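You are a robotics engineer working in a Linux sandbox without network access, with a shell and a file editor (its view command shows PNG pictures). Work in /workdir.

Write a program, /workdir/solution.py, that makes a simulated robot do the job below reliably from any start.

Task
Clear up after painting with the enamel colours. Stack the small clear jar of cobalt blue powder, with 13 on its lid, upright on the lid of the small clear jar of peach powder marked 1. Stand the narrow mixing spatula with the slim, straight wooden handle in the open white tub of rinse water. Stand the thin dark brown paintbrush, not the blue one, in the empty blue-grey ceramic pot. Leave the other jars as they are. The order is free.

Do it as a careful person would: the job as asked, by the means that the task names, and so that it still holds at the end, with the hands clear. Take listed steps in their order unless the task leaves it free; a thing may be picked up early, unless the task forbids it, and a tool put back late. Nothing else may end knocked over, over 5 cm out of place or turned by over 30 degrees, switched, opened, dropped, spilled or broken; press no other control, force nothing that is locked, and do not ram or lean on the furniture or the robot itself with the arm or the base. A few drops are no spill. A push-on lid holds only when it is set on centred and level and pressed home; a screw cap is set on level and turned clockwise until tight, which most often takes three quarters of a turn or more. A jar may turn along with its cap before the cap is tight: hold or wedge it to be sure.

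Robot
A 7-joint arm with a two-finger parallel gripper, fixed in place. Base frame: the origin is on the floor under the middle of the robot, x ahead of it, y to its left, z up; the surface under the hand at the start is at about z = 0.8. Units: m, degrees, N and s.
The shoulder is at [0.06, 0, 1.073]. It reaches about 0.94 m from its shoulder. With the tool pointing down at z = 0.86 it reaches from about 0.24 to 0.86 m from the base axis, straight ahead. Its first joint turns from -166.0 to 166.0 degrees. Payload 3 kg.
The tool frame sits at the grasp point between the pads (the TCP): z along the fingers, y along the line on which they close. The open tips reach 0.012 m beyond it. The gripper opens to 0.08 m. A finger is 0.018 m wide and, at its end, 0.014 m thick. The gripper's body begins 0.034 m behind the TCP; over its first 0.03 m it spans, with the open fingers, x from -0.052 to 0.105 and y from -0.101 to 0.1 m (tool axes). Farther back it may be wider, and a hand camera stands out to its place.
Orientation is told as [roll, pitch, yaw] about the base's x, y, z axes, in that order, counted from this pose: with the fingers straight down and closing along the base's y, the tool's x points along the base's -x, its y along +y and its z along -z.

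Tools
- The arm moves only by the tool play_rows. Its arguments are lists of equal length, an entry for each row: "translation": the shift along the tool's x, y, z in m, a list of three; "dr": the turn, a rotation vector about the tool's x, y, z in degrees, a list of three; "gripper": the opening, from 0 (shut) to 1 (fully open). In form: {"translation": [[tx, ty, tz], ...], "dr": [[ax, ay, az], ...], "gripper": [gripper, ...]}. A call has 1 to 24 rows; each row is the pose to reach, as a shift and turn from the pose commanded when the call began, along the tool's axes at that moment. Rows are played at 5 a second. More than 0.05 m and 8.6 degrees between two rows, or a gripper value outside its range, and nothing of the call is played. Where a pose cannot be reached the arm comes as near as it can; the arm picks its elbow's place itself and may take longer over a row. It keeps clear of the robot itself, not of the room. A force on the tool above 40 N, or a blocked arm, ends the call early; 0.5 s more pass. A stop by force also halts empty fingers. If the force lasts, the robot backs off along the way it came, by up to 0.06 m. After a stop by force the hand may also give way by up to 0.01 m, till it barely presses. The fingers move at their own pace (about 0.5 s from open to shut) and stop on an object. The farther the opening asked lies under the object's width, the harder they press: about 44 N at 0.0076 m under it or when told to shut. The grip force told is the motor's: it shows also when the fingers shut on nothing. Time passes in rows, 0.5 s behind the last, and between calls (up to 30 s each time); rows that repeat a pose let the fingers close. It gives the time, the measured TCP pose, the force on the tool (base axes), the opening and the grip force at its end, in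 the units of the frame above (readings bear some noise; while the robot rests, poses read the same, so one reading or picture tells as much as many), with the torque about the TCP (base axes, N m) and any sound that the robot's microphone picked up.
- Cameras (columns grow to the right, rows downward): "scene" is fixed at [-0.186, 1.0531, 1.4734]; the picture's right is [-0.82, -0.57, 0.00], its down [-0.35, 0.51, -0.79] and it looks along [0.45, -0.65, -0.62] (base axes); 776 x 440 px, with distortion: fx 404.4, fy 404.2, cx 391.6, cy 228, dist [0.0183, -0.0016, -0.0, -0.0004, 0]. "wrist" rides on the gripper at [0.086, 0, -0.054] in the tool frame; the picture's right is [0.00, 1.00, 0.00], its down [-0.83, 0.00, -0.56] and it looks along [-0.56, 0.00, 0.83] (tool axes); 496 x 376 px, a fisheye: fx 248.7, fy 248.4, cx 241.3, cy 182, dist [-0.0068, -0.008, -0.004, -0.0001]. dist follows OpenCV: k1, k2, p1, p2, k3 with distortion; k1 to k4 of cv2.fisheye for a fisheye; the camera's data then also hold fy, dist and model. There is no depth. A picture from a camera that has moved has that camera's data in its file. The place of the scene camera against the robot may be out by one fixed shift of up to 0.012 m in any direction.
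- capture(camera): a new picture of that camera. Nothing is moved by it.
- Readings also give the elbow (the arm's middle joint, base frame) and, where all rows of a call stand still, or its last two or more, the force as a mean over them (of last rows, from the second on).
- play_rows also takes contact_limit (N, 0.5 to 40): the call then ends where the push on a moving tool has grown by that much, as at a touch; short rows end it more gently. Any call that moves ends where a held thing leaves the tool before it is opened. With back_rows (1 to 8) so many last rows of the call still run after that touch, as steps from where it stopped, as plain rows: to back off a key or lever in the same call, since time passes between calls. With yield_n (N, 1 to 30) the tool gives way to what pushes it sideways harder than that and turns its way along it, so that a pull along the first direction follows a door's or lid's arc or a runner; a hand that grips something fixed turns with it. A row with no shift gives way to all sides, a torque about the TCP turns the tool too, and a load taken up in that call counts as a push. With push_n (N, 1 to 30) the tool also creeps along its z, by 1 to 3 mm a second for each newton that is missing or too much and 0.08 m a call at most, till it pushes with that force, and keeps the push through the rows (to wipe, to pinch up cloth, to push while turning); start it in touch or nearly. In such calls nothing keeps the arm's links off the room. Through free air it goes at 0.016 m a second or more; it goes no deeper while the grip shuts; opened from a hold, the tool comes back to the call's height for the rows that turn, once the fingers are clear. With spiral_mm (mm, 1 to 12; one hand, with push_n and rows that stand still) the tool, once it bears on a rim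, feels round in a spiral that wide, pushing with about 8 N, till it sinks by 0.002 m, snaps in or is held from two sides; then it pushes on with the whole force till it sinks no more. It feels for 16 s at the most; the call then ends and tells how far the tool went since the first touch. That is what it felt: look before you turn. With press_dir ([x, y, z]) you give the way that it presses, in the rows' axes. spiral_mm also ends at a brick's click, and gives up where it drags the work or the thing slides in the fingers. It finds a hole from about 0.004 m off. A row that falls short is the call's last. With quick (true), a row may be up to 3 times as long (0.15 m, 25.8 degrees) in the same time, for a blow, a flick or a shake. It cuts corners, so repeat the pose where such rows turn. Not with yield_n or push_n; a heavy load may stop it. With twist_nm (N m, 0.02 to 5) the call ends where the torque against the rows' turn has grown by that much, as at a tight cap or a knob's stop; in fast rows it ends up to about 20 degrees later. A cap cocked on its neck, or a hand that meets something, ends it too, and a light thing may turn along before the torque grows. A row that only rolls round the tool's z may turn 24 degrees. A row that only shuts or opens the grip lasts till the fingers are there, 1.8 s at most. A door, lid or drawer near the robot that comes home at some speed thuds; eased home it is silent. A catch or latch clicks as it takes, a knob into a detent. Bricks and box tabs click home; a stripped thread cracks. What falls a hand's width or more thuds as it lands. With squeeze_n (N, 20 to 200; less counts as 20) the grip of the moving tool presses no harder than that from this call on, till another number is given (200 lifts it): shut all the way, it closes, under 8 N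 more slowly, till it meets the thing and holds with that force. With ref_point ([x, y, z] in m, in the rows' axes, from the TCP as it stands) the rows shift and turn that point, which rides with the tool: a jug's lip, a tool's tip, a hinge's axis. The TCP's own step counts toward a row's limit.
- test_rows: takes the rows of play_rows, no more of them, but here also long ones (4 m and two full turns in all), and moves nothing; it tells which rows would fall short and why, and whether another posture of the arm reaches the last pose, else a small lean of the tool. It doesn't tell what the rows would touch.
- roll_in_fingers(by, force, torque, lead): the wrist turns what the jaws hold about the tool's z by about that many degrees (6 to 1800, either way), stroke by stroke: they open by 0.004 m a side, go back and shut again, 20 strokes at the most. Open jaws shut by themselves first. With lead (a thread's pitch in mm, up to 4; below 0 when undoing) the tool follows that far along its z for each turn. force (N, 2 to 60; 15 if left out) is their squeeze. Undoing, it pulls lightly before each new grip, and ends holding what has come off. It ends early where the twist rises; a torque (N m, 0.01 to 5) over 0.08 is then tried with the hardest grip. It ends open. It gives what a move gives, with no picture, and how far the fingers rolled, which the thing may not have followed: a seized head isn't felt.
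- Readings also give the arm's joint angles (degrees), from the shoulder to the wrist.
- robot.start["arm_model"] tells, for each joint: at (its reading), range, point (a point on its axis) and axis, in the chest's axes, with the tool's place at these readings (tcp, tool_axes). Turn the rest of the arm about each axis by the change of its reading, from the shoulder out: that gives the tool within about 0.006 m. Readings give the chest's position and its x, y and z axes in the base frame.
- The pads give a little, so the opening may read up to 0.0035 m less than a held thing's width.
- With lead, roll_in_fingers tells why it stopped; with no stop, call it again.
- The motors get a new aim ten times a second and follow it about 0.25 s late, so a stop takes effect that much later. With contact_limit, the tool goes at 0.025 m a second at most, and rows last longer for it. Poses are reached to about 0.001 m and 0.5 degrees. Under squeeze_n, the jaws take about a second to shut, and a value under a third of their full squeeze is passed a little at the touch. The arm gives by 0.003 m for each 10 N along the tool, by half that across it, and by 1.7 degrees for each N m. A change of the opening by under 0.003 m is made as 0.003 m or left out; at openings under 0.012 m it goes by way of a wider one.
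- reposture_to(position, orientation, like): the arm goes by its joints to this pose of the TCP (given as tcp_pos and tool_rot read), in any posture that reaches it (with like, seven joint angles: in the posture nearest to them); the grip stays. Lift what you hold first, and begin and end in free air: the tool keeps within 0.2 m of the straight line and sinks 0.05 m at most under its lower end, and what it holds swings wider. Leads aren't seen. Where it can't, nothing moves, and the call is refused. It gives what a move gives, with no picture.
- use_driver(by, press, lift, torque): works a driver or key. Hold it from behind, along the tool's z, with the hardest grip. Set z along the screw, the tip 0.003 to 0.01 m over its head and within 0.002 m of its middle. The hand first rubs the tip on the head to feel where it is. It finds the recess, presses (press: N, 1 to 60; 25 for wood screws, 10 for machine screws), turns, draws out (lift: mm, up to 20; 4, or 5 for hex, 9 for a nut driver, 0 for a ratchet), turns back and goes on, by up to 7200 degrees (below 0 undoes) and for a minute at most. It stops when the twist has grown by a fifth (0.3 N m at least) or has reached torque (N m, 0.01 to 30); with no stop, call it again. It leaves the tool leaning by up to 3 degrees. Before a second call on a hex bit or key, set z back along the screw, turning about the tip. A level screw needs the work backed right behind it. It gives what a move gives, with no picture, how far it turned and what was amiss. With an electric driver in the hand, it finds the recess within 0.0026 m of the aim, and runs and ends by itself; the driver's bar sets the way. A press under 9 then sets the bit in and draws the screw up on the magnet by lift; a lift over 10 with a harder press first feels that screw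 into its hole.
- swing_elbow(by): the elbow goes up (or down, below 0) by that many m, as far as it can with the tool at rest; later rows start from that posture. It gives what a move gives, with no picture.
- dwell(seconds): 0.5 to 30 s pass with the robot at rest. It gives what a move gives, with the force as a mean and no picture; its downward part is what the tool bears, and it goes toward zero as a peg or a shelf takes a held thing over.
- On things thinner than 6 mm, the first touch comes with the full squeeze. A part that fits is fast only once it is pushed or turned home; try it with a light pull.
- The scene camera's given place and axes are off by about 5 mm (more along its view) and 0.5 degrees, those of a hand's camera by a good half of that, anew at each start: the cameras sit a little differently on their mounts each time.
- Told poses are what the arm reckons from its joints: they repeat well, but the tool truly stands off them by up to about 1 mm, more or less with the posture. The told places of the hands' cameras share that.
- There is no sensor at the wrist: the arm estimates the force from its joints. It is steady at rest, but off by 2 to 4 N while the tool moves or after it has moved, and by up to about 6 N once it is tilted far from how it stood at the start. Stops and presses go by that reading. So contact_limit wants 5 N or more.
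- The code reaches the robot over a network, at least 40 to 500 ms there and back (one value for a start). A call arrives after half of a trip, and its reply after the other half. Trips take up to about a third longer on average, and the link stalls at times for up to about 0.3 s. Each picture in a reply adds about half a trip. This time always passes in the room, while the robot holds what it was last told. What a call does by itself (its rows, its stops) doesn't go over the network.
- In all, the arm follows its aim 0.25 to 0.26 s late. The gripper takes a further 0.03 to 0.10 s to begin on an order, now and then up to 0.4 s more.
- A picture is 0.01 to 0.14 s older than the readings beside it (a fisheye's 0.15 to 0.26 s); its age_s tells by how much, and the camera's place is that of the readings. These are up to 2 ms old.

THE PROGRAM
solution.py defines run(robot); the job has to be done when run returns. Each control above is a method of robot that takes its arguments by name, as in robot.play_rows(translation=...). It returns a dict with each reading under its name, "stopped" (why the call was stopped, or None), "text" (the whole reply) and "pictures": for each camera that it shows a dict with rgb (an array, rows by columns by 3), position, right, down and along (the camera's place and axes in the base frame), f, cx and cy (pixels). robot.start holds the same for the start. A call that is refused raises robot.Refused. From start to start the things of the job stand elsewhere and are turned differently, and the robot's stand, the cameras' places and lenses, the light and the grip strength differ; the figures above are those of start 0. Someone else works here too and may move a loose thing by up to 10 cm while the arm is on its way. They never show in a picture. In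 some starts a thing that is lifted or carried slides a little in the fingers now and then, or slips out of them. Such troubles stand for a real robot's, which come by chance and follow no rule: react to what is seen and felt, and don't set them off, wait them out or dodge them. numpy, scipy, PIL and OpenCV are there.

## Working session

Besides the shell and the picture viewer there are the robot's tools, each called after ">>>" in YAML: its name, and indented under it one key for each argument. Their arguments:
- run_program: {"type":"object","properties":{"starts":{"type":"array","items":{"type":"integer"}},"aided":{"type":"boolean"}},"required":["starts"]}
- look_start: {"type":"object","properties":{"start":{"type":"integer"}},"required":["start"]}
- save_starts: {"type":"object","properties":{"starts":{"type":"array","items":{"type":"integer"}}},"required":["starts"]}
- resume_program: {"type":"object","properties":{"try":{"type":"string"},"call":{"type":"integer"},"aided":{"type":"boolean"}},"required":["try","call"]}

Start 0 reads:
clock: 0.0
tcp_pos: [0.4532, 0.1811, 1.1989]
tool_rot: [0.0, 0.0, 0.0]
force: [0.0, 0.0, 0.0]
torque: [0.0, 0.0, 0.0]
finger_gap: 0.0801
grasp_force: 0.0
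joint angles: [21.5, -23.0, 2.7, 123.7, 1.1, 79.4, 23.8]
elbow: [0.0139, -0.0139, 1.396]
chest position: [0.0002, -0.0001, 1.0729]
chest axes: [[1.0, 0.0, 0.0], [0.0, 1.0, 0.0], [0.0, 0.0, 1.0]]
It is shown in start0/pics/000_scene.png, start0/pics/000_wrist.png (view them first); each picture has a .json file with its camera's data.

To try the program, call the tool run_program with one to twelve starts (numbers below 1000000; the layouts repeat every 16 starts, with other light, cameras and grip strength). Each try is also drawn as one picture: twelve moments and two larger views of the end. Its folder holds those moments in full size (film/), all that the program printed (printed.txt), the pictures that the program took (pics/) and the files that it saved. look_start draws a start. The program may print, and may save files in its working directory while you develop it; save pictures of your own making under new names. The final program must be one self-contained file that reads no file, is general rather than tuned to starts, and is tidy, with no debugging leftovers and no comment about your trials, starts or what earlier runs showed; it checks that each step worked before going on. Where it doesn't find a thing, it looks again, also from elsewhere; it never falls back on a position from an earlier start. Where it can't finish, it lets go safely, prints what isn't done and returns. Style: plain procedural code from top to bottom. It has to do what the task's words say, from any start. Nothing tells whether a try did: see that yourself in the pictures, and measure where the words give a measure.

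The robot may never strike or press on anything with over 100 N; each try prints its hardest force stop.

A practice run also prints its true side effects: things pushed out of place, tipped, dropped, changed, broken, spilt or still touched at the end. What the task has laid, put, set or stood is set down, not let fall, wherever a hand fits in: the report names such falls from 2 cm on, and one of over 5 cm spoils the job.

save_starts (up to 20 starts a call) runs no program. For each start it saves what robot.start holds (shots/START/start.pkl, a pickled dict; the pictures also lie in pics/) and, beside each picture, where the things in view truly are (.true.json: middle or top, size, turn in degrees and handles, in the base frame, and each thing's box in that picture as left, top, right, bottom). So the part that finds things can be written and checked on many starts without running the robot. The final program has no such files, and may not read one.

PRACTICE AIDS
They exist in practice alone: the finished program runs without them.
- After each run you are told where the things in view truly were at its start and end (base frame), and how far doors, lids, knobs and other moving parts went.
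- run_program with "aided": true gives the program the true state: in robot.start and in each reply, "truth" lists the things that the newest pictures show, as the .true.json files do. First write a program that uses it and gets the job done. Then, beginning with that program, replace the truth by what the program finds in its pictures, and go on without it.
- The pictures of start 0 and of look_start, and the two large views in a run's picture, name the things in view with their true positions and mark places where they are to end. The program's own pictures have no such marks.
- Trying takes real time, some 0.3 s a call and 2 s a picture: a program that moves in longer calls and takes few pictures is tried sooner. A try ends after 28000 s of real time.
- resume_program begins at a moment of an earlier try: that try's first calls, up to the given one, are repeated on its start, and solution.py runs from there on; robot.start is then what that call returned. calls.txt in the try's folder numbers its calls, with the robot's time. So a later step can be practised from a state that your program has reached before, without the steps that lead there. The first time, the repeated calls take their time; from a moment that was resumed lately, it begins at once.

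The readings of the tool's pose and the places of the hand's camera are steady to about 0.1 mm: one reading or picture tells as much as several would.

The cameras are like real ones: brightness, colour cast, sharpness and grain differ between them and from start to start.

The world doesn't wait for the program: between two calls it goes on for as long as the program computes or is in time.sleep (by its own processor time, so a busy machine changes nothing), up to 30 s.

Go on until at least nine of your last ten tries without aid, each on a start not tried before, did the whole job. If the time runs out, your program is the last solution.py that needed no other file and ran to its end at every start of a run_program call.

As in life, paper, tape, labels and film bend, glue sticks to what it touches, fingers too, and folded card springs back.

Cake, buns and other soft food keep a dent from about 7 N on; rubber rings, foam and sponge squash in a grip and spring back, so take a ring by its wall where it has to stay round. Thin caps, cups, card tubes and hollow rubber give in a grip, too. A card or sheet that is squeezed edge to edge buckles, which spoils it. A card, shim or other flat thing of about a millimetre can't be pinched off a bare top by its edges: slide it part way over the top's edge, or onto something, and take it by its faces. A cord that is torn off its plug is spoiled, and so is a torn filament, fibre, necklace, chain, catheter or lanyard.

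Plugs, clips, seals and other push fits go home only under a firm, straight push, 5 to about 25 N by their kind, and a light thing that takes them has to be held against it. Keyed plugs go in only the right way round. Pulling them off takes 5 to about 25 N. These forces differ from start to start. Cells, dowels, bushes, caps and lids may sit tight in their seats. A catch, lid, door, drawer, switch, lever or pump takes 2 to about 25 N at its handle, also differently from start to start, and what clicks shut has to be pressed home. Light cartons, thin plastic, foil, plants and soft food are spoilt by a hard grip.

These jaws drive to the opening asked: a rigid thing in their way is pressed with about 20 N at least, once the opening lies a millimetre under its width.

View /workdir/start0/pics/000_scene.png

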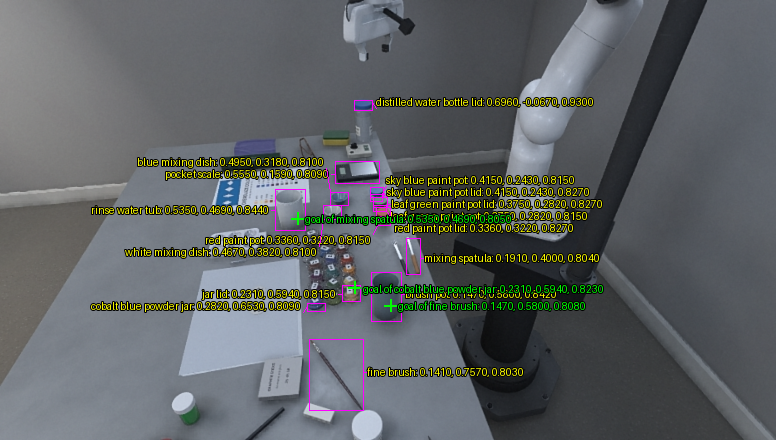

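View /workdir/start0/pics/000_wrist.png

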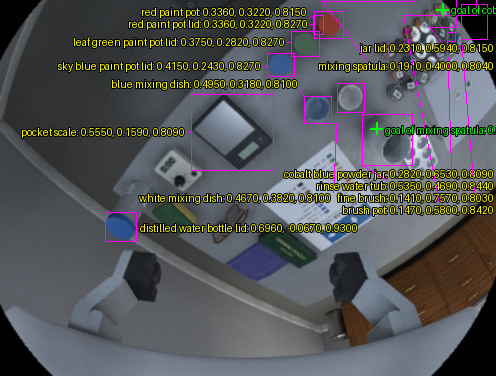

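```bash
cd /workdir; ls -laR . | head -50; cat start0/pics/*.json; nproc; free -g; python3 -c "import cv2, scipy, numpy; print(cv2.__version__, scipy.__version__, numpy.__version__)"; pip list 2>/dev/null
```

```text
.:
total 16
drwxr-xr-x  4 agent agent 4096 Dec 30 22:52 .
drwxr-xr-x 22 root  root  4096 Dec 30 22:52 ..
drwxr-xr-x  2 agent agent 4096 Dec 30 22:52 pics
drwxr-xr-x  3 agent agent 4096 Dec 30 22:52 start0

./pics:
total 8
drwxr-xr-x 2 agent agent 4096 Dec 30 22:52 .
drwxr-xr-x 4 agent agent 4096 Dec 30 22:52 ..

./start0:
total 12
drwxr-xr-x 3 agent agent 4096 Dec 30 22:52 .
drwxr-xr-x 4 agent agent 4096 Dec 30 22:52 ..
drwxr-xr-x 2 agent agent 4096 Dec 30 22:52 pics

./start0/pics:
total 680
drwxr-xr-x 2 agent agent   4096 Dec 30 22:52 .
drwxr-xr-x 3 agent agent   4096 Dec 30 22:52 ..
-rw-r--r-- 1 agent agent    275 Jan  1  1970 000_scene.json
-rw-r--r-- 1 agent agent 418742 Jan  1  1970 000_scene.png
-rw-r--r-- 1 agent agent    273 Jan  1  1970 000_wrist.json
-rw-r--r-- 1 agent agent 257005 Jan  1  1970 000_wrist.png
{"position": [-0.186, 1.0531, 1.4734], "right": [-0.8211, -0.5708, 0.0], "down": [-0.3516, 0.5058, -0.7877], "along": [0.4496, -0.6468, -0.616], "f": 404.4, "cx": 391.6, "cy": 228.0, "fy": 404.2, "dist": [0.0183, -0.0016, -0.0, -0.0004, 0], "model": "radial", "age_s": 0.113}{"position": [0.3678, 0.1818, 1.2535], "right": [-0.0021, 1.0, -0.0001], "down": [0.8267, 0.0018, 0.5627], "along": [0.5627, 0.0011, -0.8267], "f": 248.7, "cx": 241.3, "cy": 182.0, "fy": 248.4, "dist": [-0.0068, -0.008, -0.004, -0.0001], "model": "fisheye", "age_s": 0.237}2
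               total        used        free      shared  buff/cache   available
Mem:               3           0           3           0           0           3
Swap:              0           0           0
4.12.0 1.16.1 2.3.5
```

>>> save_starts:
  starts: [0,1,2,3,4,5,6,7,8,9,10,11,12,13,14,15]

```text
shots/0: start.pkl, pics/000_scene.true.json, pics/000_wrist.true.json
shots/1: start.pkl, pics/000_scene.true.json, pics/000_wrist.true.json
shots/2: start.pkl, pics/000_scene.true.json, pics/000_wrist.true.json
shots/3: start.pkl, pics/000_scene.true.json, pics/000_wrist.true.json
shots/4: start.pkl, pics/000_scene.true.json, pics/000_wrist.true.json
shots/5: start.pkl, pics/000_scene.true.json, pics/000_wrist.true.json
shots/6: start.pkl, pics/000_scene.true.json, pics/000_wrist.true.json
shots/7: start.pkl, pics/000_scene.true.json, pics/000_wrist.true.json
shots/8: start.pkl, pics/000_scene.true.json, pics/000_wrist.true.json
shots/9: start.pkl, pics/000_scene.true.json, pics/000_wrist.true.json
shots/10: start.pkl, pics/000_scene.true.json, pics/000_wrist.true.json
shots/11: start.pkl, pics/000_scene.true.json, pics/000_wrist.true.json
shots/12: start.pkl, pics/000_scene.true.json, pics/000_wrist.true.json
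shots/13: start.pkl, pics/000_scene.true.json, pics/000_wrist.true.json
shots/14: start.pkl, pics/000_scene.true.json, pics/000_wrist.true.json
shots/15: start.pkl, pics/000_scene.true.json, pics/000_wrist.true.json
```

```bash
cd /workdir; ls -R shots/0; cat shots/0/pics/000_scene.true.json; echo; cat shots/0/pics/000_wrist.true.json; python3 -c "
import pickle
s=pickle.load(open('shots/0/start.pkl','rb'))
for k,v in s.items():
    if k=='pictures':
        for c,p in v.items():
            print(c,{a:(b if a!='rgb' else b.shape) for a,b in p.items()})
    else: print(k,v)
"
```

```text
shots/0:
pics
start.pkl

shots/0/pics:
000_scene.json
000_scene.png
000_scene.true.json
000_wrist.json
000_wrist.png
000_wrist.true.json
{"time_s": 0.0, "things": [{"name": "cobalt blue powder jar", "centre": [0.282, 0.653, 0.809], "size": [0.037, 0.037, 0.018], "yaw": -45.0, "tilt": 0, "foot_top_z": [0.8, 0.818], "box": [307, 303, 325, 311]}, {"name": "jar lid", "centre": [0.231, 0.594, 0.815], "size": [0.038, 0.038, 0.01], "yaw": -45.0, "tilt": 0, "foot_top_z": [0.81, 0.82], "box": [342, 285, 360, 301]}, {"name": "mixing spatula", "centre": [0.191, 0.4, 0.804], "size": [0.135, 0.01, 0.008], "yaw": -47.0, "tilt": 0, "foot_top_z": [0.8, 0.808], "box": [406, 238, 420, 274]}, {"name": "rinse water tub", "centre": [0.535, 0.469, 0.844], "size": [0.068, 0.068, 0.088], "yaw": -35.0, "tilt": 0, "foot_top_z": [0.8, 0.888], "box": [275, 189, 305, 230]}, {"name": "fine brush", "centre": [0.141, 0.757, 0.803], "size": [0.182, 0.006, 0.006], "yaw": -18.0, "tilt": 9, "foot_top_z": [0.798, 0.807], "box": [309, 339, 363, 410]}, {"name": "brush pot", "centre": [0.147, 0.58, 0.842], "size": [0.06, 0.06, 0.085], "yaw": -42.0, "tilt": 0, "foot_top_z": [0.8, 0.885], "box": [371, 272, 401, 321]}, {"name":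 "sky blue paint pot lid", "centre": [0.415, 0.243, 0.827], "size": [0.04, 0.04, 0.009], "yaw": -45.0, "tilt": 0, "foot_top_z": [0.823, 0.832], "box": [370, 187, 383, 197]}, {"name": "leaf green paint pot lid", "centre": [0.375, 0.282, 0.827], "size": [0.04, 0.04, 0.009], "yaw": -45.0, "tilt": 0, "foot_top_z": [0.823, 0.832], "box": [373, 197, 387, 207]}, {"name": "sky blue paint pot", "centre": [0.415, 0.243, 0.815], "size": [0.036, 0.036, 0.03], "yaw": -45.0, "tilt": 0, "foot_top_z": [0.8, 0.83], "box": [370, 194, 382, 201]}, {"name": "pocket scale", "centre": [0.555, 0.159, 0.809], "size": [0.095, 0.135, 0.019], "yaw": -45.0, "tilt": 0, "foot_top_z": [0.8, 0.819], "box": [335, 161, 379, 183]}, {"name": "leaf green paint pot", "centre": [0.375, 0.282, 0.815], "size": [0.036, 0.036, 0.03], "yaw": -45.0, "tilt": 0, "foot_top_z": [0.8, 0.83], "box": [373, 205, 386, 211]}, {"name": "red paint pot lid", "centre": [0.336, 0.322, 0.827], "size": [0.04, 0.04, 0.009], "yaw": -45.0, "tilt": 0, "foot_top_z": [0.823, 0.832], "box": [376, 207, 390, 219]}, {"name": "blue mixing dish", "centre": [0.495, 0.318, 0.81], "size": [0.05, 0.05, 0.02], "yaw": -45.0, "tilt": 0, "foot_top_z": [0.8, 0.82], "box": [330, 192, 348, 205]}, {"name": "red paint pot", "centre": [0.336, 0.322, 0.815], "size": [0.036, 0.036, 0.03], "yaw": -45.0, "tilt": 0, "foot_top_z": [0.8, 0.83], "box": [377, 216, 390, 225]}, {"name": "distilled water bottle lid", "centre": [0.696, -0.067, 0.93], "size": [0.064, 0.064, 0.013], "yaw": -45.0, "tilt": 0, "foot_top_z": [0.924, 0.937], "box": [354, 100, 372, 110]}, {"name": "white mixing dish", "centre": [0.467, 0.382, 0.81], "size": [0.05, 0.05, 0.02], "yaw": -45.0, "tilt": 0, "foot_top_z": [0.8, 0.82], "box": [323, 205, 341, 219]}]}
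{"time_s": 0.0, "things": [{"name": "cobalt blue powder jar", "centre": [0.282, 0.653, 0.809], "size": [0.037, 0.037, 0.018], "yaw": -45.0, "tilt": 0, "foot_top_z": [0.8, 0.818], "box": [447, 32, 455, 41]}, {"name": "jar lid", "centre": [0.231, 0.594, 0.815], "size": [0.038, 0.038, 0.01], "yaw": -45.0, "tilt": 0, "foot_top_z": [0.81, 0.82], "box": [429, -4, 456, 27]}, {"name": "mixing spatula", "centre": [0.191, 0.4, 0.804], "size": [0.135, 0.01, 0.008], "yaw": -47.0, "tilt": 0, "foot_top_z": [0.8, 0.808], "box": [322, -66, 412, 1]}, {"name": "rinse water tub", "centre": [0.535, 0.469, 0.844], "size": [0.068, 0.068, 0.088], "yaw": -35.0, "tilt": 0, "foot_top_z": [0.8, 0.888], "box": [362, 114, 412, 165]}, {"name": "fine brush", "centre": [0.141, 0.757, 0.803], "size": [0.182, 0.006, 0.006], "yaw": -18.0, "tilt": 9, "foot_top_z": [0.798, 0.807], "box": [461, 4, 487, 39]}, {"name": "brush pot", "centre": [0.147, 0.58, 0.842], "size": [0.06, 0.06, 0.085], "yaw": -42.0, "tilt": 0, "foot_top_z": [0.8, 0.885], "box": [403, -56, 476, 15]}, {"name": "sky blue paint pot lid", "centre": [0.415, 0.243, 0.827], "size": [0.04, 0.04, 0.009], "yaw": -45.0, "tilt": 0, "foot_top_z": [0.823, 0.832], "box": [267, 53, 294, 76]}, {"name": "leaf green paint pot lid", "centre": [0.375, 0.282, 0.827], "size": [0.04, 0.04, 0.009], "yaw": -45.0, "tilt": 0, "foot_top_z": [0.823, 0.832], "box": [291, 31, 319, 56]}, {"name": "sky blue paint pot", "centre": [0.415, 0.243, 0.815], "size": [0.036, 0.036, 0.03], "yaw": -45.0, "tilt": 0, "foot_top_z": [0.8, 0.83]}, {"name": "pocket scale", "centre": [0.555, 0.159, 0.809], "size": [0.095, 0.135, 0.019], "yaw": -45.0, "tilt": 0, "foot_top_z": [0.8, 0.819], "box": [191, 94, 273, 170]}, {"name": "leaf green paint pot", "centre": [0.375, 0.282, 0.815], "size":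 [0.036, 0.036, 0.03], "yaw": -45.0, "tilt": 0, "foot_top_z": [0.8, 0.83]}, {"name": "red paint pot lid", "centre": [0.336, 0.322, 0.827], "size": [0.04, 0.04, 0.009], "yaw": -45.0, "tilt": 0, "foot_top_z": [0.823, 0.832], "box": [314, 11, 343, 38]}, {"name": "blue mixing dish", "centre": [0.495, 0.318, 0.81], "size": [0.05, 0.05, 0.02], "yaw": -45.0, "tilt": 0, "foot_top_z": [0.8, 0.82], "box": [304, 96, 331, 123]}, {"name": "red paint pot", "centre": [0.336, 0.322, 0.815], "size": [0.036, 0.036, 0.03], "yaw": -45.0, "tilt": 0, "foot_top_z": [0.8, 0.83], "box": [313, 15, 323, 34]}, {"name": "distilled water bottle lid", "centre": [0.696, -0.067, 0.93], "size": [0.064, 0.064, 0.013], "yaw": -45.0, "tilt": 0, "foot_top_z": [0.924, 0.937], "box": [105, 212, 136, 241]}, {"name": "white mixing dish", "centre": [0.467, 0.382, 0.81], "size": [0.05, 0.05, 0.02], "yaw": -45.0, "tilt": 0, "foot_top_z": [0.8, 0.82], "box": [337, 83, 364, 112]}]}stopped None
text clock: 0.0
tcp_pos: [0.4532, 0.1811, 1.1989]
tool_rot: [0.0, 0.0, 0.0]
force: [0.0, 0.0, 0.0]
torque: [0.0, 0.0, 0.0]
finger_gap: 0.0801
grasp_force: 0.0
joint angles: [21.5, -23.0, 2.7, 123.7, 1.1, 79.4, 23.8]
elbow: [0.0139, -0.0139, 1.396]
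chest position: [0.0002, -0.0001, 1.0729]
chest axes: [[1.0, 0.0, 0.0], [0.0, 1.0, 0.0], [0.0, 0.0, 1.0]]
clock 0.0
tcp_pos [0.4532, 0.1811, 1.1989]
tool_rot [0.0, 0.0, 0.0]
force [0.0, 0.0, 0.0]
torque [0.0, 0.0, 0.0]
finger_gap 0.0801
grasp_force 0.0
joint angles [21.5, -23.0, 2.7, 123.7, 1.1, 79.4, 23.8]
elbow [0.0139, -0.0139, 1.396]
chest position [0.0002, -0.0001, 1.0729]
chest axes [[1.0, 0.0, 0.0], [0.0, 1.0, 0.0], [0.0, 0.0, 1.0]]
scene {'position': array([-0.186 ,  1.0531,  1.4734]), 'right': array([-0.8211, -0.5708,  0.    ]), 'down': array([-0.3516,  0.5058, -0.7877]), 'along': array([ 0.4496, -0.6468, -0.616 ]), 'f': 404.4, 'cx': 391.6, 'cy': 228.0, 'fy': 404.2, 'dist': array([ 0.0183, -0.0016, -0.    , -0.0004,  0.    ]), 'model': 'radial', 'age_s': 0.113, 'rgb': (440, 776, 3)}
wrist {'position': array([0.3678, 0.1818, 1.2535]), 'right': array([-2.1e-03,  1.0e+00, -1.0e-04]), 'down': array([0.8267, 0.0018, 0.5627]), 'along': array([ 0.5627,  0.0011, -0.8267]), 'f': 248.7, 'cx': 241.3, 'cy': 182.0, 'fy': 248.4, 'dist': array([-0.0068, -0.008 , -0.004 , -0.0001]), 'model': 'fisheye', 'age_s': 0.237, 'rgb': (376, 496, 3)}
arm_model {'at': [21.49, -23.04, 2.72, 123.68, 1.07, 79.36, 23.8], 'range': [[-164.0, 164.0], [-99.0, 99.0], [-164.0, 164.0], [6.0, 174.0], [-164.0, 164.0], [-33.0, 179.0], [-209.0, 119.0]], 'point': [[0.06, 0.0, 0.0], [0.06, 0.0, 0.0], [-0.0551, -0.0453, 0.2908], [0.0141, -0.0139, 0.323], [0.3727, 0.1459, 0.333], [0.3727, 0.1459, 0.333], [0.4532, 0.1814, 0.226]], 'axis': [[0.0, 0.0, 1.0], [-0.3663, 0.9305, 0.0], [-0.3642, -0.1434, 0.9202], [-0.4065, 0.9135, -0.0185], [0.8992, 0.3964, -0.1851], [-0.4034, 0.915, -0.0001], [-0.0004, -0.0003, -1.0]], 'slides': [False, False, False, False, False, False, False], 'tcp': [0.4531, 0.1813, 0.126], 'tool_axes':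 [[-1.0, 0.0002, 0.0004], [0.0002, 1.0, -0.0003], [-0.0004, -0.0003, -1.0]]}
```

```bash
cd /workdir; mkdir -p dev view; cat > dev/tab.py <<'E'
import json,pickle,sys
for i in map(int,sys.argv[1:]):
    s=pickle.load(open(f'shots/{i}/start.pkl','rb'))
    print('---',i,s['tcp_pos'],s['tool_rot'],s['chest position'],s['scene']['position'] if 'scene' in s else s['pictures']['scene']['position'], s['joint angles'])
    T={}
    for c in ('scene','wrist'):
        for t in json.load(open(f'shots/{i}/pics/000_{c}.true.json'))['things']: T.setdefault(t['name'],t)
    for n,t in T.items():
        if n in ('cobalt blue powder jar','jar lid','mixing spatula','rinse water tub','fine brush','brush pot'): print('  ',n,t['centre'],t['size'],t['yaw'],t['tilt'],t['foot_top_z'])
    print('   other:',[n for n in T if n not in ('cobalt blue powder jar','jar lid','mixing spatula','rinse water tub','fine brush','brush pot')])
E
python3 dev/tab.py $(seq 0 15)
python3 -c "
from PIL import Image
for k in range(4):
    im=Image.new('RGB',(776*2,440*2))
    for j in range(4):
        im.paste(Image.open(f'shots/{k*4+j}/pics/000_scene.png'),((j%2)*776,(j//2)*440))
    im.save(f'view/sc{k}.png')
"
```

```text
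--- 0 [0.4532, 0.1811, 1.1989] [0.0, 0.0, 0.0] [0.0002, -0.0001, 1.0729] [-0.186   1.0531  1.4734] [21.5, -23.0, 2.7, 123.7, 1.1, 79.4, 23.8]
   cobalt blue powder jar [0.282, 0.653, 0.809] [0.037, 0.037, 0.018] -45.0 0 [0.8, 0.818]
   jar lid [0.231, 0.594, 0.815] [0.038, 0.038, 0.01] -45.0 0 [0.81, 0.82]
   mixing spatula [0.191, 0.4, 0.804] [0.135, 0.01, 0.008] -47.0 0 [0.8, 0.808]
   rinse water tub [0.535, 0.469, 0.844] [0.068, 0.068, 0.088] -35.0 0 [0.8, 0.888]
   fine brush [0.141, 0.757, 0.803] [0.182, 0.006, 0.006] -18.0 9 [0.798, 0.807]
   brush pot [0.147, 0.58, 0.842] [0.06, 0.06, 0.085] -42.0 0 [0.8, 0.885]
   other: ['sky blue paint pot lid', 'leaf green paint pot lid', 'sky blue paint pot', 'pocket scale', 'leaf green paint pot', 'red paint pot lid', 'blue mixing dish', 'red paint pot', 'distilled water bottle lid', 'white mixing dish']
--- 1 [0.3232, 0.2231, 1.148] [-0.2, 0.0, 0.3] [0.0001, -0.0001, 1.0732] [0.7055 0.5882 1.7049] [52.4, -39.7, -9.6, 143.3, -6.4, 76.2, 46.3]
   jar lid [0.533, 0.257, 0.815] [0.038, 0.038, 0.01] -90.0 0 [0.81, 0.82]
   mixing spatula [0.415, 0.367, 0.804] [0.135, 0.01, 0.008] -11.0 0 [0.8, 0.808]
   rinse water tub [0.67, -0.095, 0.844] [0.068, 0.068, 0.088] -90.0 0 [0.8, 0.888]
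   fine brush [0.585, 0.436, 0.803] [0.182, 0.006, 0.006] -63.0 9 [0.798, 0.807]
   brush pot [0.416, 0.495, 0.842] [0.06, 0.06, 0.085] -118.0 0 [0.8, 0.885]
   other: ['powder spoon', 'red paint pot lid', 'red paint pot']
--- 2 [0.2442, 0.5039, 1.1637] [0.0, 0.0, 0.0] [-0.0, 0.0, 1.0731] [ 0.5405 -0.294   1.728 ] [69.8, -4.7, 0.1, 110.3, 0.0, 74.4, 69.9]
   jar lid [0.533, 0.357, 0.815] [0.038, 0.038, 0.01] -90.0 0 [0.81, 0.82]
   mixing spatula [0.354, 0.314, 0.804] [0.135, 0.01, 0.008] -90.0 0 [0.8, 0.808]
   rinse water tub [0.819, 0.014, 0.844] [0.068, 0.068, 0.088] 173.0 0 [0.8, 0.888]
   fine brush [0.585, 0.536, 0.803] [0.182, 0.006, 0.006] -63.0 9 [0.798, 0.807]
   brush pot [0.463, 0.539, 0.842] [0.06, 0.06, 0.085] 122.0 0 [0.8, 0.885]
   other: []
--- 3 [0.1111, 0.3696, 1.1321] [0.0, 0.0, 0.0] [0.0001, 0.0001, 1.0728] [ 0.4471 -0.4393  1.6608] [76.9, -33.5, 4.4, 141.8, 2.6, 71.7, 79.8]
   jar lid [0.483, 0.257, 0.815] [0.038, 0.038, 0.01] -90.0 0 [0.81, 0.82]
   mixing spatula [0.338, 0.337, 0.804] [0.135, 0.01, 0.008] 178.0 0 [0.8, 0.808]
   rinse water tub [0.729, -0.082, 0.844] [0.068, 0.068, 0.088] -171.0 0 [0.8, 0.888]
   fine brush [0.535, 0.436, 0.803] [0.182, 0.006, 0.006] -63.0 9 [0.798, 0.807]
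   brush pot [0.356, 0.449, 0.842] [0.06, 0.06, 0.085] -56.0 0 [0.8, 0.885]
   other: ['powder spoon']
--- 4 [0.5121, 0.196, 1.1904] [0.0, 0.0, 0.0] [0.0002, -0.0, 1.0731] [0.955  0.5928 1.6604] [23.1, -12.5, 0.3, 114.9, 0.1, 77.6, 23.4]
   cobalt blue powder jar [0.611, 0.362, 0.809] [0.037, 0.037, 0.018] -90.0 0 [0.8, 0.818]
   jar lid [0.533, 0.357, 0.815] [0.038, 0.038, 0.01] -90.0 0 [0.81, 0.82]
   mixing spatula [0.428, 0.436, 0.804] [0.135, 0.01, 0.008] -173.0 0 [0.8, 0.808]
   rinse water tub [0.761, 0.019, 0.844] [0.068, 0.068, 0.088] 77.0 0 [0.8, 0.888]
   fine brush [0.585, 0.536, 0.803] [0.182, 0.006, 0.006] -63.0 9 [0.798, 0.807]
   brush pot [0.434, 0.526, 0.842] [0.06, 0.06, 0.085] 120.0 0 [0.8, 0.885]
   other: ['pink powder jar']
--- 5 [0.5228, 0.0419, 1.1828] [0.0, -0.1, 0.0] [0.0001, 0.0, 1.0729] [1.2041 0.1676 1.4735] [3.8, -17.5, 1.2, 121.1, 0.4, 76.3, 4.8]
   cobalt blue powder jar [0.661, 0.262, 0.809] [0.037, 0.037, 0.018] -90.0 0 [0.8, 0.818]
   jar lid [0.583, 0.257, 0.815] [0.038, 0.038, 0.01] -90.0 0 [0.81, 0.82]
   mixing spatula [0.41, 0.202, 0.804] [0.135, 0.01, 0.008] 99.0 0 [0.8, 0.808]
   rinse water tub [0.72, -0.095, 0.844] [0.068, 0.068, 0.088] -90.0 0 [0.8, 0.888]
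   fine brush [0.635, 0.436, 0.803] [0.182, 0.006, 0.006] -63.0 9 [0.798, 0.807]
   brush pot [0.457, 0.516, 0.842] [0.06, 0.06, 0.085] 177.0 0 [0.8, 0.885]
   other: ['red paint pot lid', 'leaf green paint pot lid', 'red paint pot', 'pink powder jar']
--- 6 [0.2626, 0.4942, 1.1581] [0.0, 0.0, -0.1] [-0.0, 0.0001, 1.0729] [1.1159 0.0659 1.5089] [67.7, -5.0, 0.0, 111.4, 0.0, 73.6, 67.8]
   cobalt blue powder jar [0.611, 0.312, 0.809] [0.037, 0.037, 0.018] -90.0 0 [0.8, 0.818]
   jar lid [0.533, 0.307, 0.815] [0.038, 0.038, 0.01] -90.0 0 [0.81, 0.82]
   mixing spatula [0.437, 0.349, 0.804] [0.135, 0.01, 0.008] -119.0 0 [0.8, 0.808]
   rinse water tub [0.646, -0.007, 0.844] [0.068, 0.068, 0.088] -6.0 0 [0.8, 0.888]
   fine brush [0.585, 0.486, 0.803] [0.182, 0.006, 0.006] -63.0 9 [0.798, 0.807]
   brush pot [0.408, 0.483, 0.842] [0.06, 0.06, 0.085] -4.0 0 [0.8, 0.885]
   other: ['clear flux jar lid']
--- 7 [0.3983, 0.1225, 1.0995] [0.2, 0.0, -0.1] [0.0, -0.0001, 1.0729] [1.1381 0.0276 1.4243] [18.4, -35.1, 1.3, 147.9, 1.0, 67.2, 19.1]
   cobalt blue powder jar [0.561, 0.362, 0.809] [0.037, 0.037, 0.018] -90.0 0 [0.8, 0.818]
   jar lid [0.483, 0.357, 0.815] [0.038, 0.038, 0.01] -90.0 0 [0.81, 0.82]
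   mixing spatula [0.414, 0.268, 0.804] [0.135, 0.01, 0.008] 114.0 0 [0.8, 0.808]
   rinse water tub [0.584, 0.033, 0.844] [0.068, 0.068, 0.088] -67.0 0 [0.8, 0.888]
   fine brush [0.535, 0.536, 0.803] [0.182, 0.006, 0.006] -63.0 9 [0.798, 0.807]
   brush pot [0.437, 0.513, 0.842] [0.06, 0.06, 0.085] -5.0 0 [0.8, 0.885]
   other: ['red paint pot lid', 'leaf green paint pot lid', 'red paint pot', 'leaf green paint pot', 'sky blue paint pot lid', 'pink powder jar']
--- 8 [-0.0382, 0.4088, 1.1535] [0.0, 0.1, 0.1] [-0.0001, 0.0, 1.073] [0.4871 0.9275 1.6321] [65.6, -30.1, 31.6, 131.6, 15.9, 75.2, 89.4]
   cobalt blue powder jar [0.212, 0.653, 0.809] [0.037, 0.037, 0.018] -45.0 0 [0.8, 0.818]
   jar lid [0.16, 0.594, 0.815] [0.038, 0.038, 0.01] -45.0 0 [0.81, 0.82]
   mixing spatula [0.12, 0.4, 0.804] [0.135, 0.01, 0.008] -47.0 0 [0.8, 0.808]
   rinse water tub [0.464, 0.468, 0.844] [0.068, 0.068, 0.088] 151.0 0 [0.8, 0.888]
   fine brush [0.07, 0.757, 0.803] [0.182, 0.006, 0.006] -18.0 9 [0.798, 0.807]
   brush pot [-0.017, 0.699, 0.842] [0.06, 0.06, 0.085] 37.0 0 [0.8, 0.885]
   other: ['powder spoon', 'peach powder jar', 'yellow powder jar', 'orange powder jar']
--- 9 [0.4036, 0.076, 1.1325] [0.0, 0.0, 0.0] [0.0, 0.0001, 1.0729] [ 1.1843 -0.1905  1.4458] [10.4, -37.6, 1.7, 144.7, 1.1, 72.9, 11.4]
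   cobalt blue powder jar [0.611, 0.262, 0.809] [0.037, 0.037, 0.018] -90.0 0 [0.8, 0.818]
   jar lid [0.533, 0.257, 0.815] [0.038, 0.038, 0.01] -90.0 0 [0.81, 0.82]
   mixing spatula [0.368, 0.148, 0.804] [0.135, 0.01, 0.008] -92.0 0 [0.8, 0.808]
   rinse water tub [0.767, -0.088, 0.844] [0.068, 0.068, 0.088] 140.0 0 [0.8, 0.888]
   fine brush [0.585, 0.436, 0.803] [0.182, 0.006, 0.006] -63.0 9 [0.798, 0.807]
   brush pot [0.431, 0.461, 0.842] [0.06, 0.06, 0.085] 66.0 0 [0.8, 0.885]
   other: ['red paint pot lid', 'red paint pot', 'leaf green paint pot lid', 'powder spoon', 'pink powder jar', 'leaf green paint pot']
--- 10 [0.0836, 0.4392, 1.1058] [0.2, -0.1, 0.2] [-0.0001, -0.0, 1.0731] [0.7543 0.252  1.5946] [73.1, -20.8, 12.6, 135.0, 4.8, 65.3, 82.7]
   jar lid [0.195, 0.629, 0.815] [0.038, 0.038, 0.01] -45.0 0 [0.81, 0.82]
   mixing spatula [0.194, 0.557, 0.804] [0.135, 0.01, 0.008] 126.0 0 [0.8, 0.808]
   rinse water tub [0.516, 0.492, 0.844] [0.068, 0.068, 0.088] -103.0 0 [0.8, 0.888]
   fine brush [0.105, 0.793, 0.803] [0.182, 0.006, 0.006] -18.0 9 [0.798, 0.807]
   brush pot [0.087, 0.667, 0.842] [0.06, 0.06, 0.085] 137.0 0 [0.8, 0.885]
   other: ['powder spoon', 'red paint pot lid', 'yellow powder jar', 'orange powder jar', 'peach powder jar', 'red paint pot']
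--- 11 [0.3852, 0.2945, 1.1066] [0.0, 0.0, 0.0] [-0.0001, -0.0001, 1.0731] [-0.4687  0.6493  1.5145] [42.1, -20.4, 0.1, 134.9, 0.0, 65.5, 42.1]
   cobalt blue powder jar [0.247, 0.688, 0.809] [0.037, 0.037, 0.018] -45.0 0 [0.8, 0.818]
   jar lid [0.195, 0.629, 0.815] [0.038, 0.038, 0.01] -45.0 0 [0.81, 0.82]
   mixing spatula [0.343, 0.392, 0.804] [0.135, 0.01, 0.008] -39.0 0 [0.8, 0.808]
   rinse water tub [0.501, 0.506, 0.844] [0.068, 0.068, 0.088] -164.0 0 [0.8, 0.888]
   fine brush [0.105, 0.793, 0.803] [0.182, 0.006, 0.006] -18.0 9 [0.798, 0.807]
   brush pot [0.035, 0.624, 0.842] [0.06, 0.06, 0.085] -124.0 0 [0.8, 0.885]
   other: ['sky blue paint pot lid', 'leaf green paint pot lid', 'sky blue paint pot', 'red paint pot lid', 'leaf green paint pot', 'blue mixing dish', 'red paint pot', 'white mixing dish', 'scale tare key', 'pocket scale']
--- 12 [0.2616, 0.4949, 1.1532] [0.0, 0.0, 0.0] [-0.0, 0.0001, 1.0729] [ 1.0017 -0.606   1.6352] [66.6, -4.9, 1.1, 112.1, 0.1, 72.7, 67.7]
   cobalt blue powder jar [0.561, 0.362, 0.809] [0.037, 0.037, 0.018] -90.0 0 [0.8, 0.818]
   jar lid [0.483, 0.357, 0.815] [0.038, 0.038, 0.01] -90.0 0 [0.81, 0.82]
   mixing spatula [0.387, 0.367, 0.804] [0.135, 0.01, 0.008] -30.0 0 [0.8, 0.808]
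   rinse water tub [0.597, 0.027, 0.844] [0.068, 0.068, 0.088] 44.0 0 [0.8, 0.888]
   fine brush [0.535, 0.536, 0.803] [0.182, 0.006, 0.006] -63.0 9 [0.798, 0.807]
   brush pot [0.417, 0.541, 0.842] [0.06, 0.06, 0.085] -67.0 0 [0.8, 0.885]
   other: ['powder spoon', 'clear flux jar lid', 'clear flux jar', 'yellow powder jar']
--- 13 [-0.1109, 0.4703, 1.1542] [-0.1, 0.1, -0.1] [-0.0002, -0.0, 1.0729] [0.5439 0.0371 1.6923] [65.2, -14.7, 40.6, 118.3, 10.0, 73.3, 102.1]
   jar lid [0.16, 0.594, 0.815] [0.038, 0.038, 0.01] -45.0 0 [0.81, 0.82]
   mixing spatula [0.329, 0.336, 0.804] [0.135, 0.01, 0.008] 139.0 0 [0.8, 0.808]
   rinse water tub [0.56, 0.509, 0.844] [0.068, 0.068, 0.088] -26.0 0 [0.8, 0.888]
   fine brush [0.07, 0.757, 0.803] [0.182, 0.006, 0.006] -18.0 9 [0.798, 0.807]
   brush pot [0.0, 0.524, 0.842] [0.06, 0.06, 0.085] 131.0 0 [0.8, 0.885]
   other: ['powder spoon']
--- 14 [0.0598, 0.4542, 1.1972] [0.0, -0.1, 0.0] [0.0001, -0.0, 1.0731] [ 0.6511 -0.1898  1.446 ] [59.2, -21.8, 26.0, 120.4, 9.4, 79.5, 81.7]
   jar lid [0.195, 0.558, 0.815] [0.038, 0.038, 0.01] -45.0 0 [0.81, 0.82]
   mixing spatula [0.156, 0.364, 0.804] [0.135, 0.01, 0.008] -47.0 0 [0.8, 0.808]
   rinse water tub [0.6, 0.475, 0.844] [0.068, 0.068, 0.088] 135.0 0 [0.8, 0.888]
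   fine brush [0.105, 0.722, 0.803] [0.182, 0.006, 0.006] -18.0 9 [0.798, 0.807]
   brush pot [0.039, 0.646, 0.842] [0.06, 0.06, 0.085] 176.0 0 [0.8, 0.885]
   other: ['powder spoon', 'orange powder jar', 'leaf green powder jar', 'red powder jar']
--- 15 [0.2307, 0.4809, 1.1774] [0.0, 0.0, 0.0] [0.0001, 0.0001, 1.0729] [1.0731 0.3053 1.6311] [69.7, -9.4, 0.7, 113.6, 0.1, 75.8, 70.4]
   cobalt blue powder jar [0.561, 0.312, 0.809] [0.037, 0.037, 0.018] -90.0 0 [0.8, 0.818]
   jar lid [0.483, 0.307, 0.815] [0.038, 0.038, 0.01] -90.0 0 [0.81, 0.82]
   mixing spatula [0.318, 0.198, 0.804] [0.135, 0.01, 0.008] -92.0 0 [0.8, 0.808]
   rinse water tub [0.738, -0.035, 0.844] [0.068, 0.068, 0.088] 105.0 0 [0.8, 0.888]
   fine brush [0.535, 0.486, 0.803] [0.182, 0.006, 0.006] -63.0 9 [0.798, 0.807]
   brush pot [0.353, 0.46, 0.842] [0.06, 0.06, 0.085] -138.0 0 [0.8, 0.885]
   other: ['clear flux jar lid']
```

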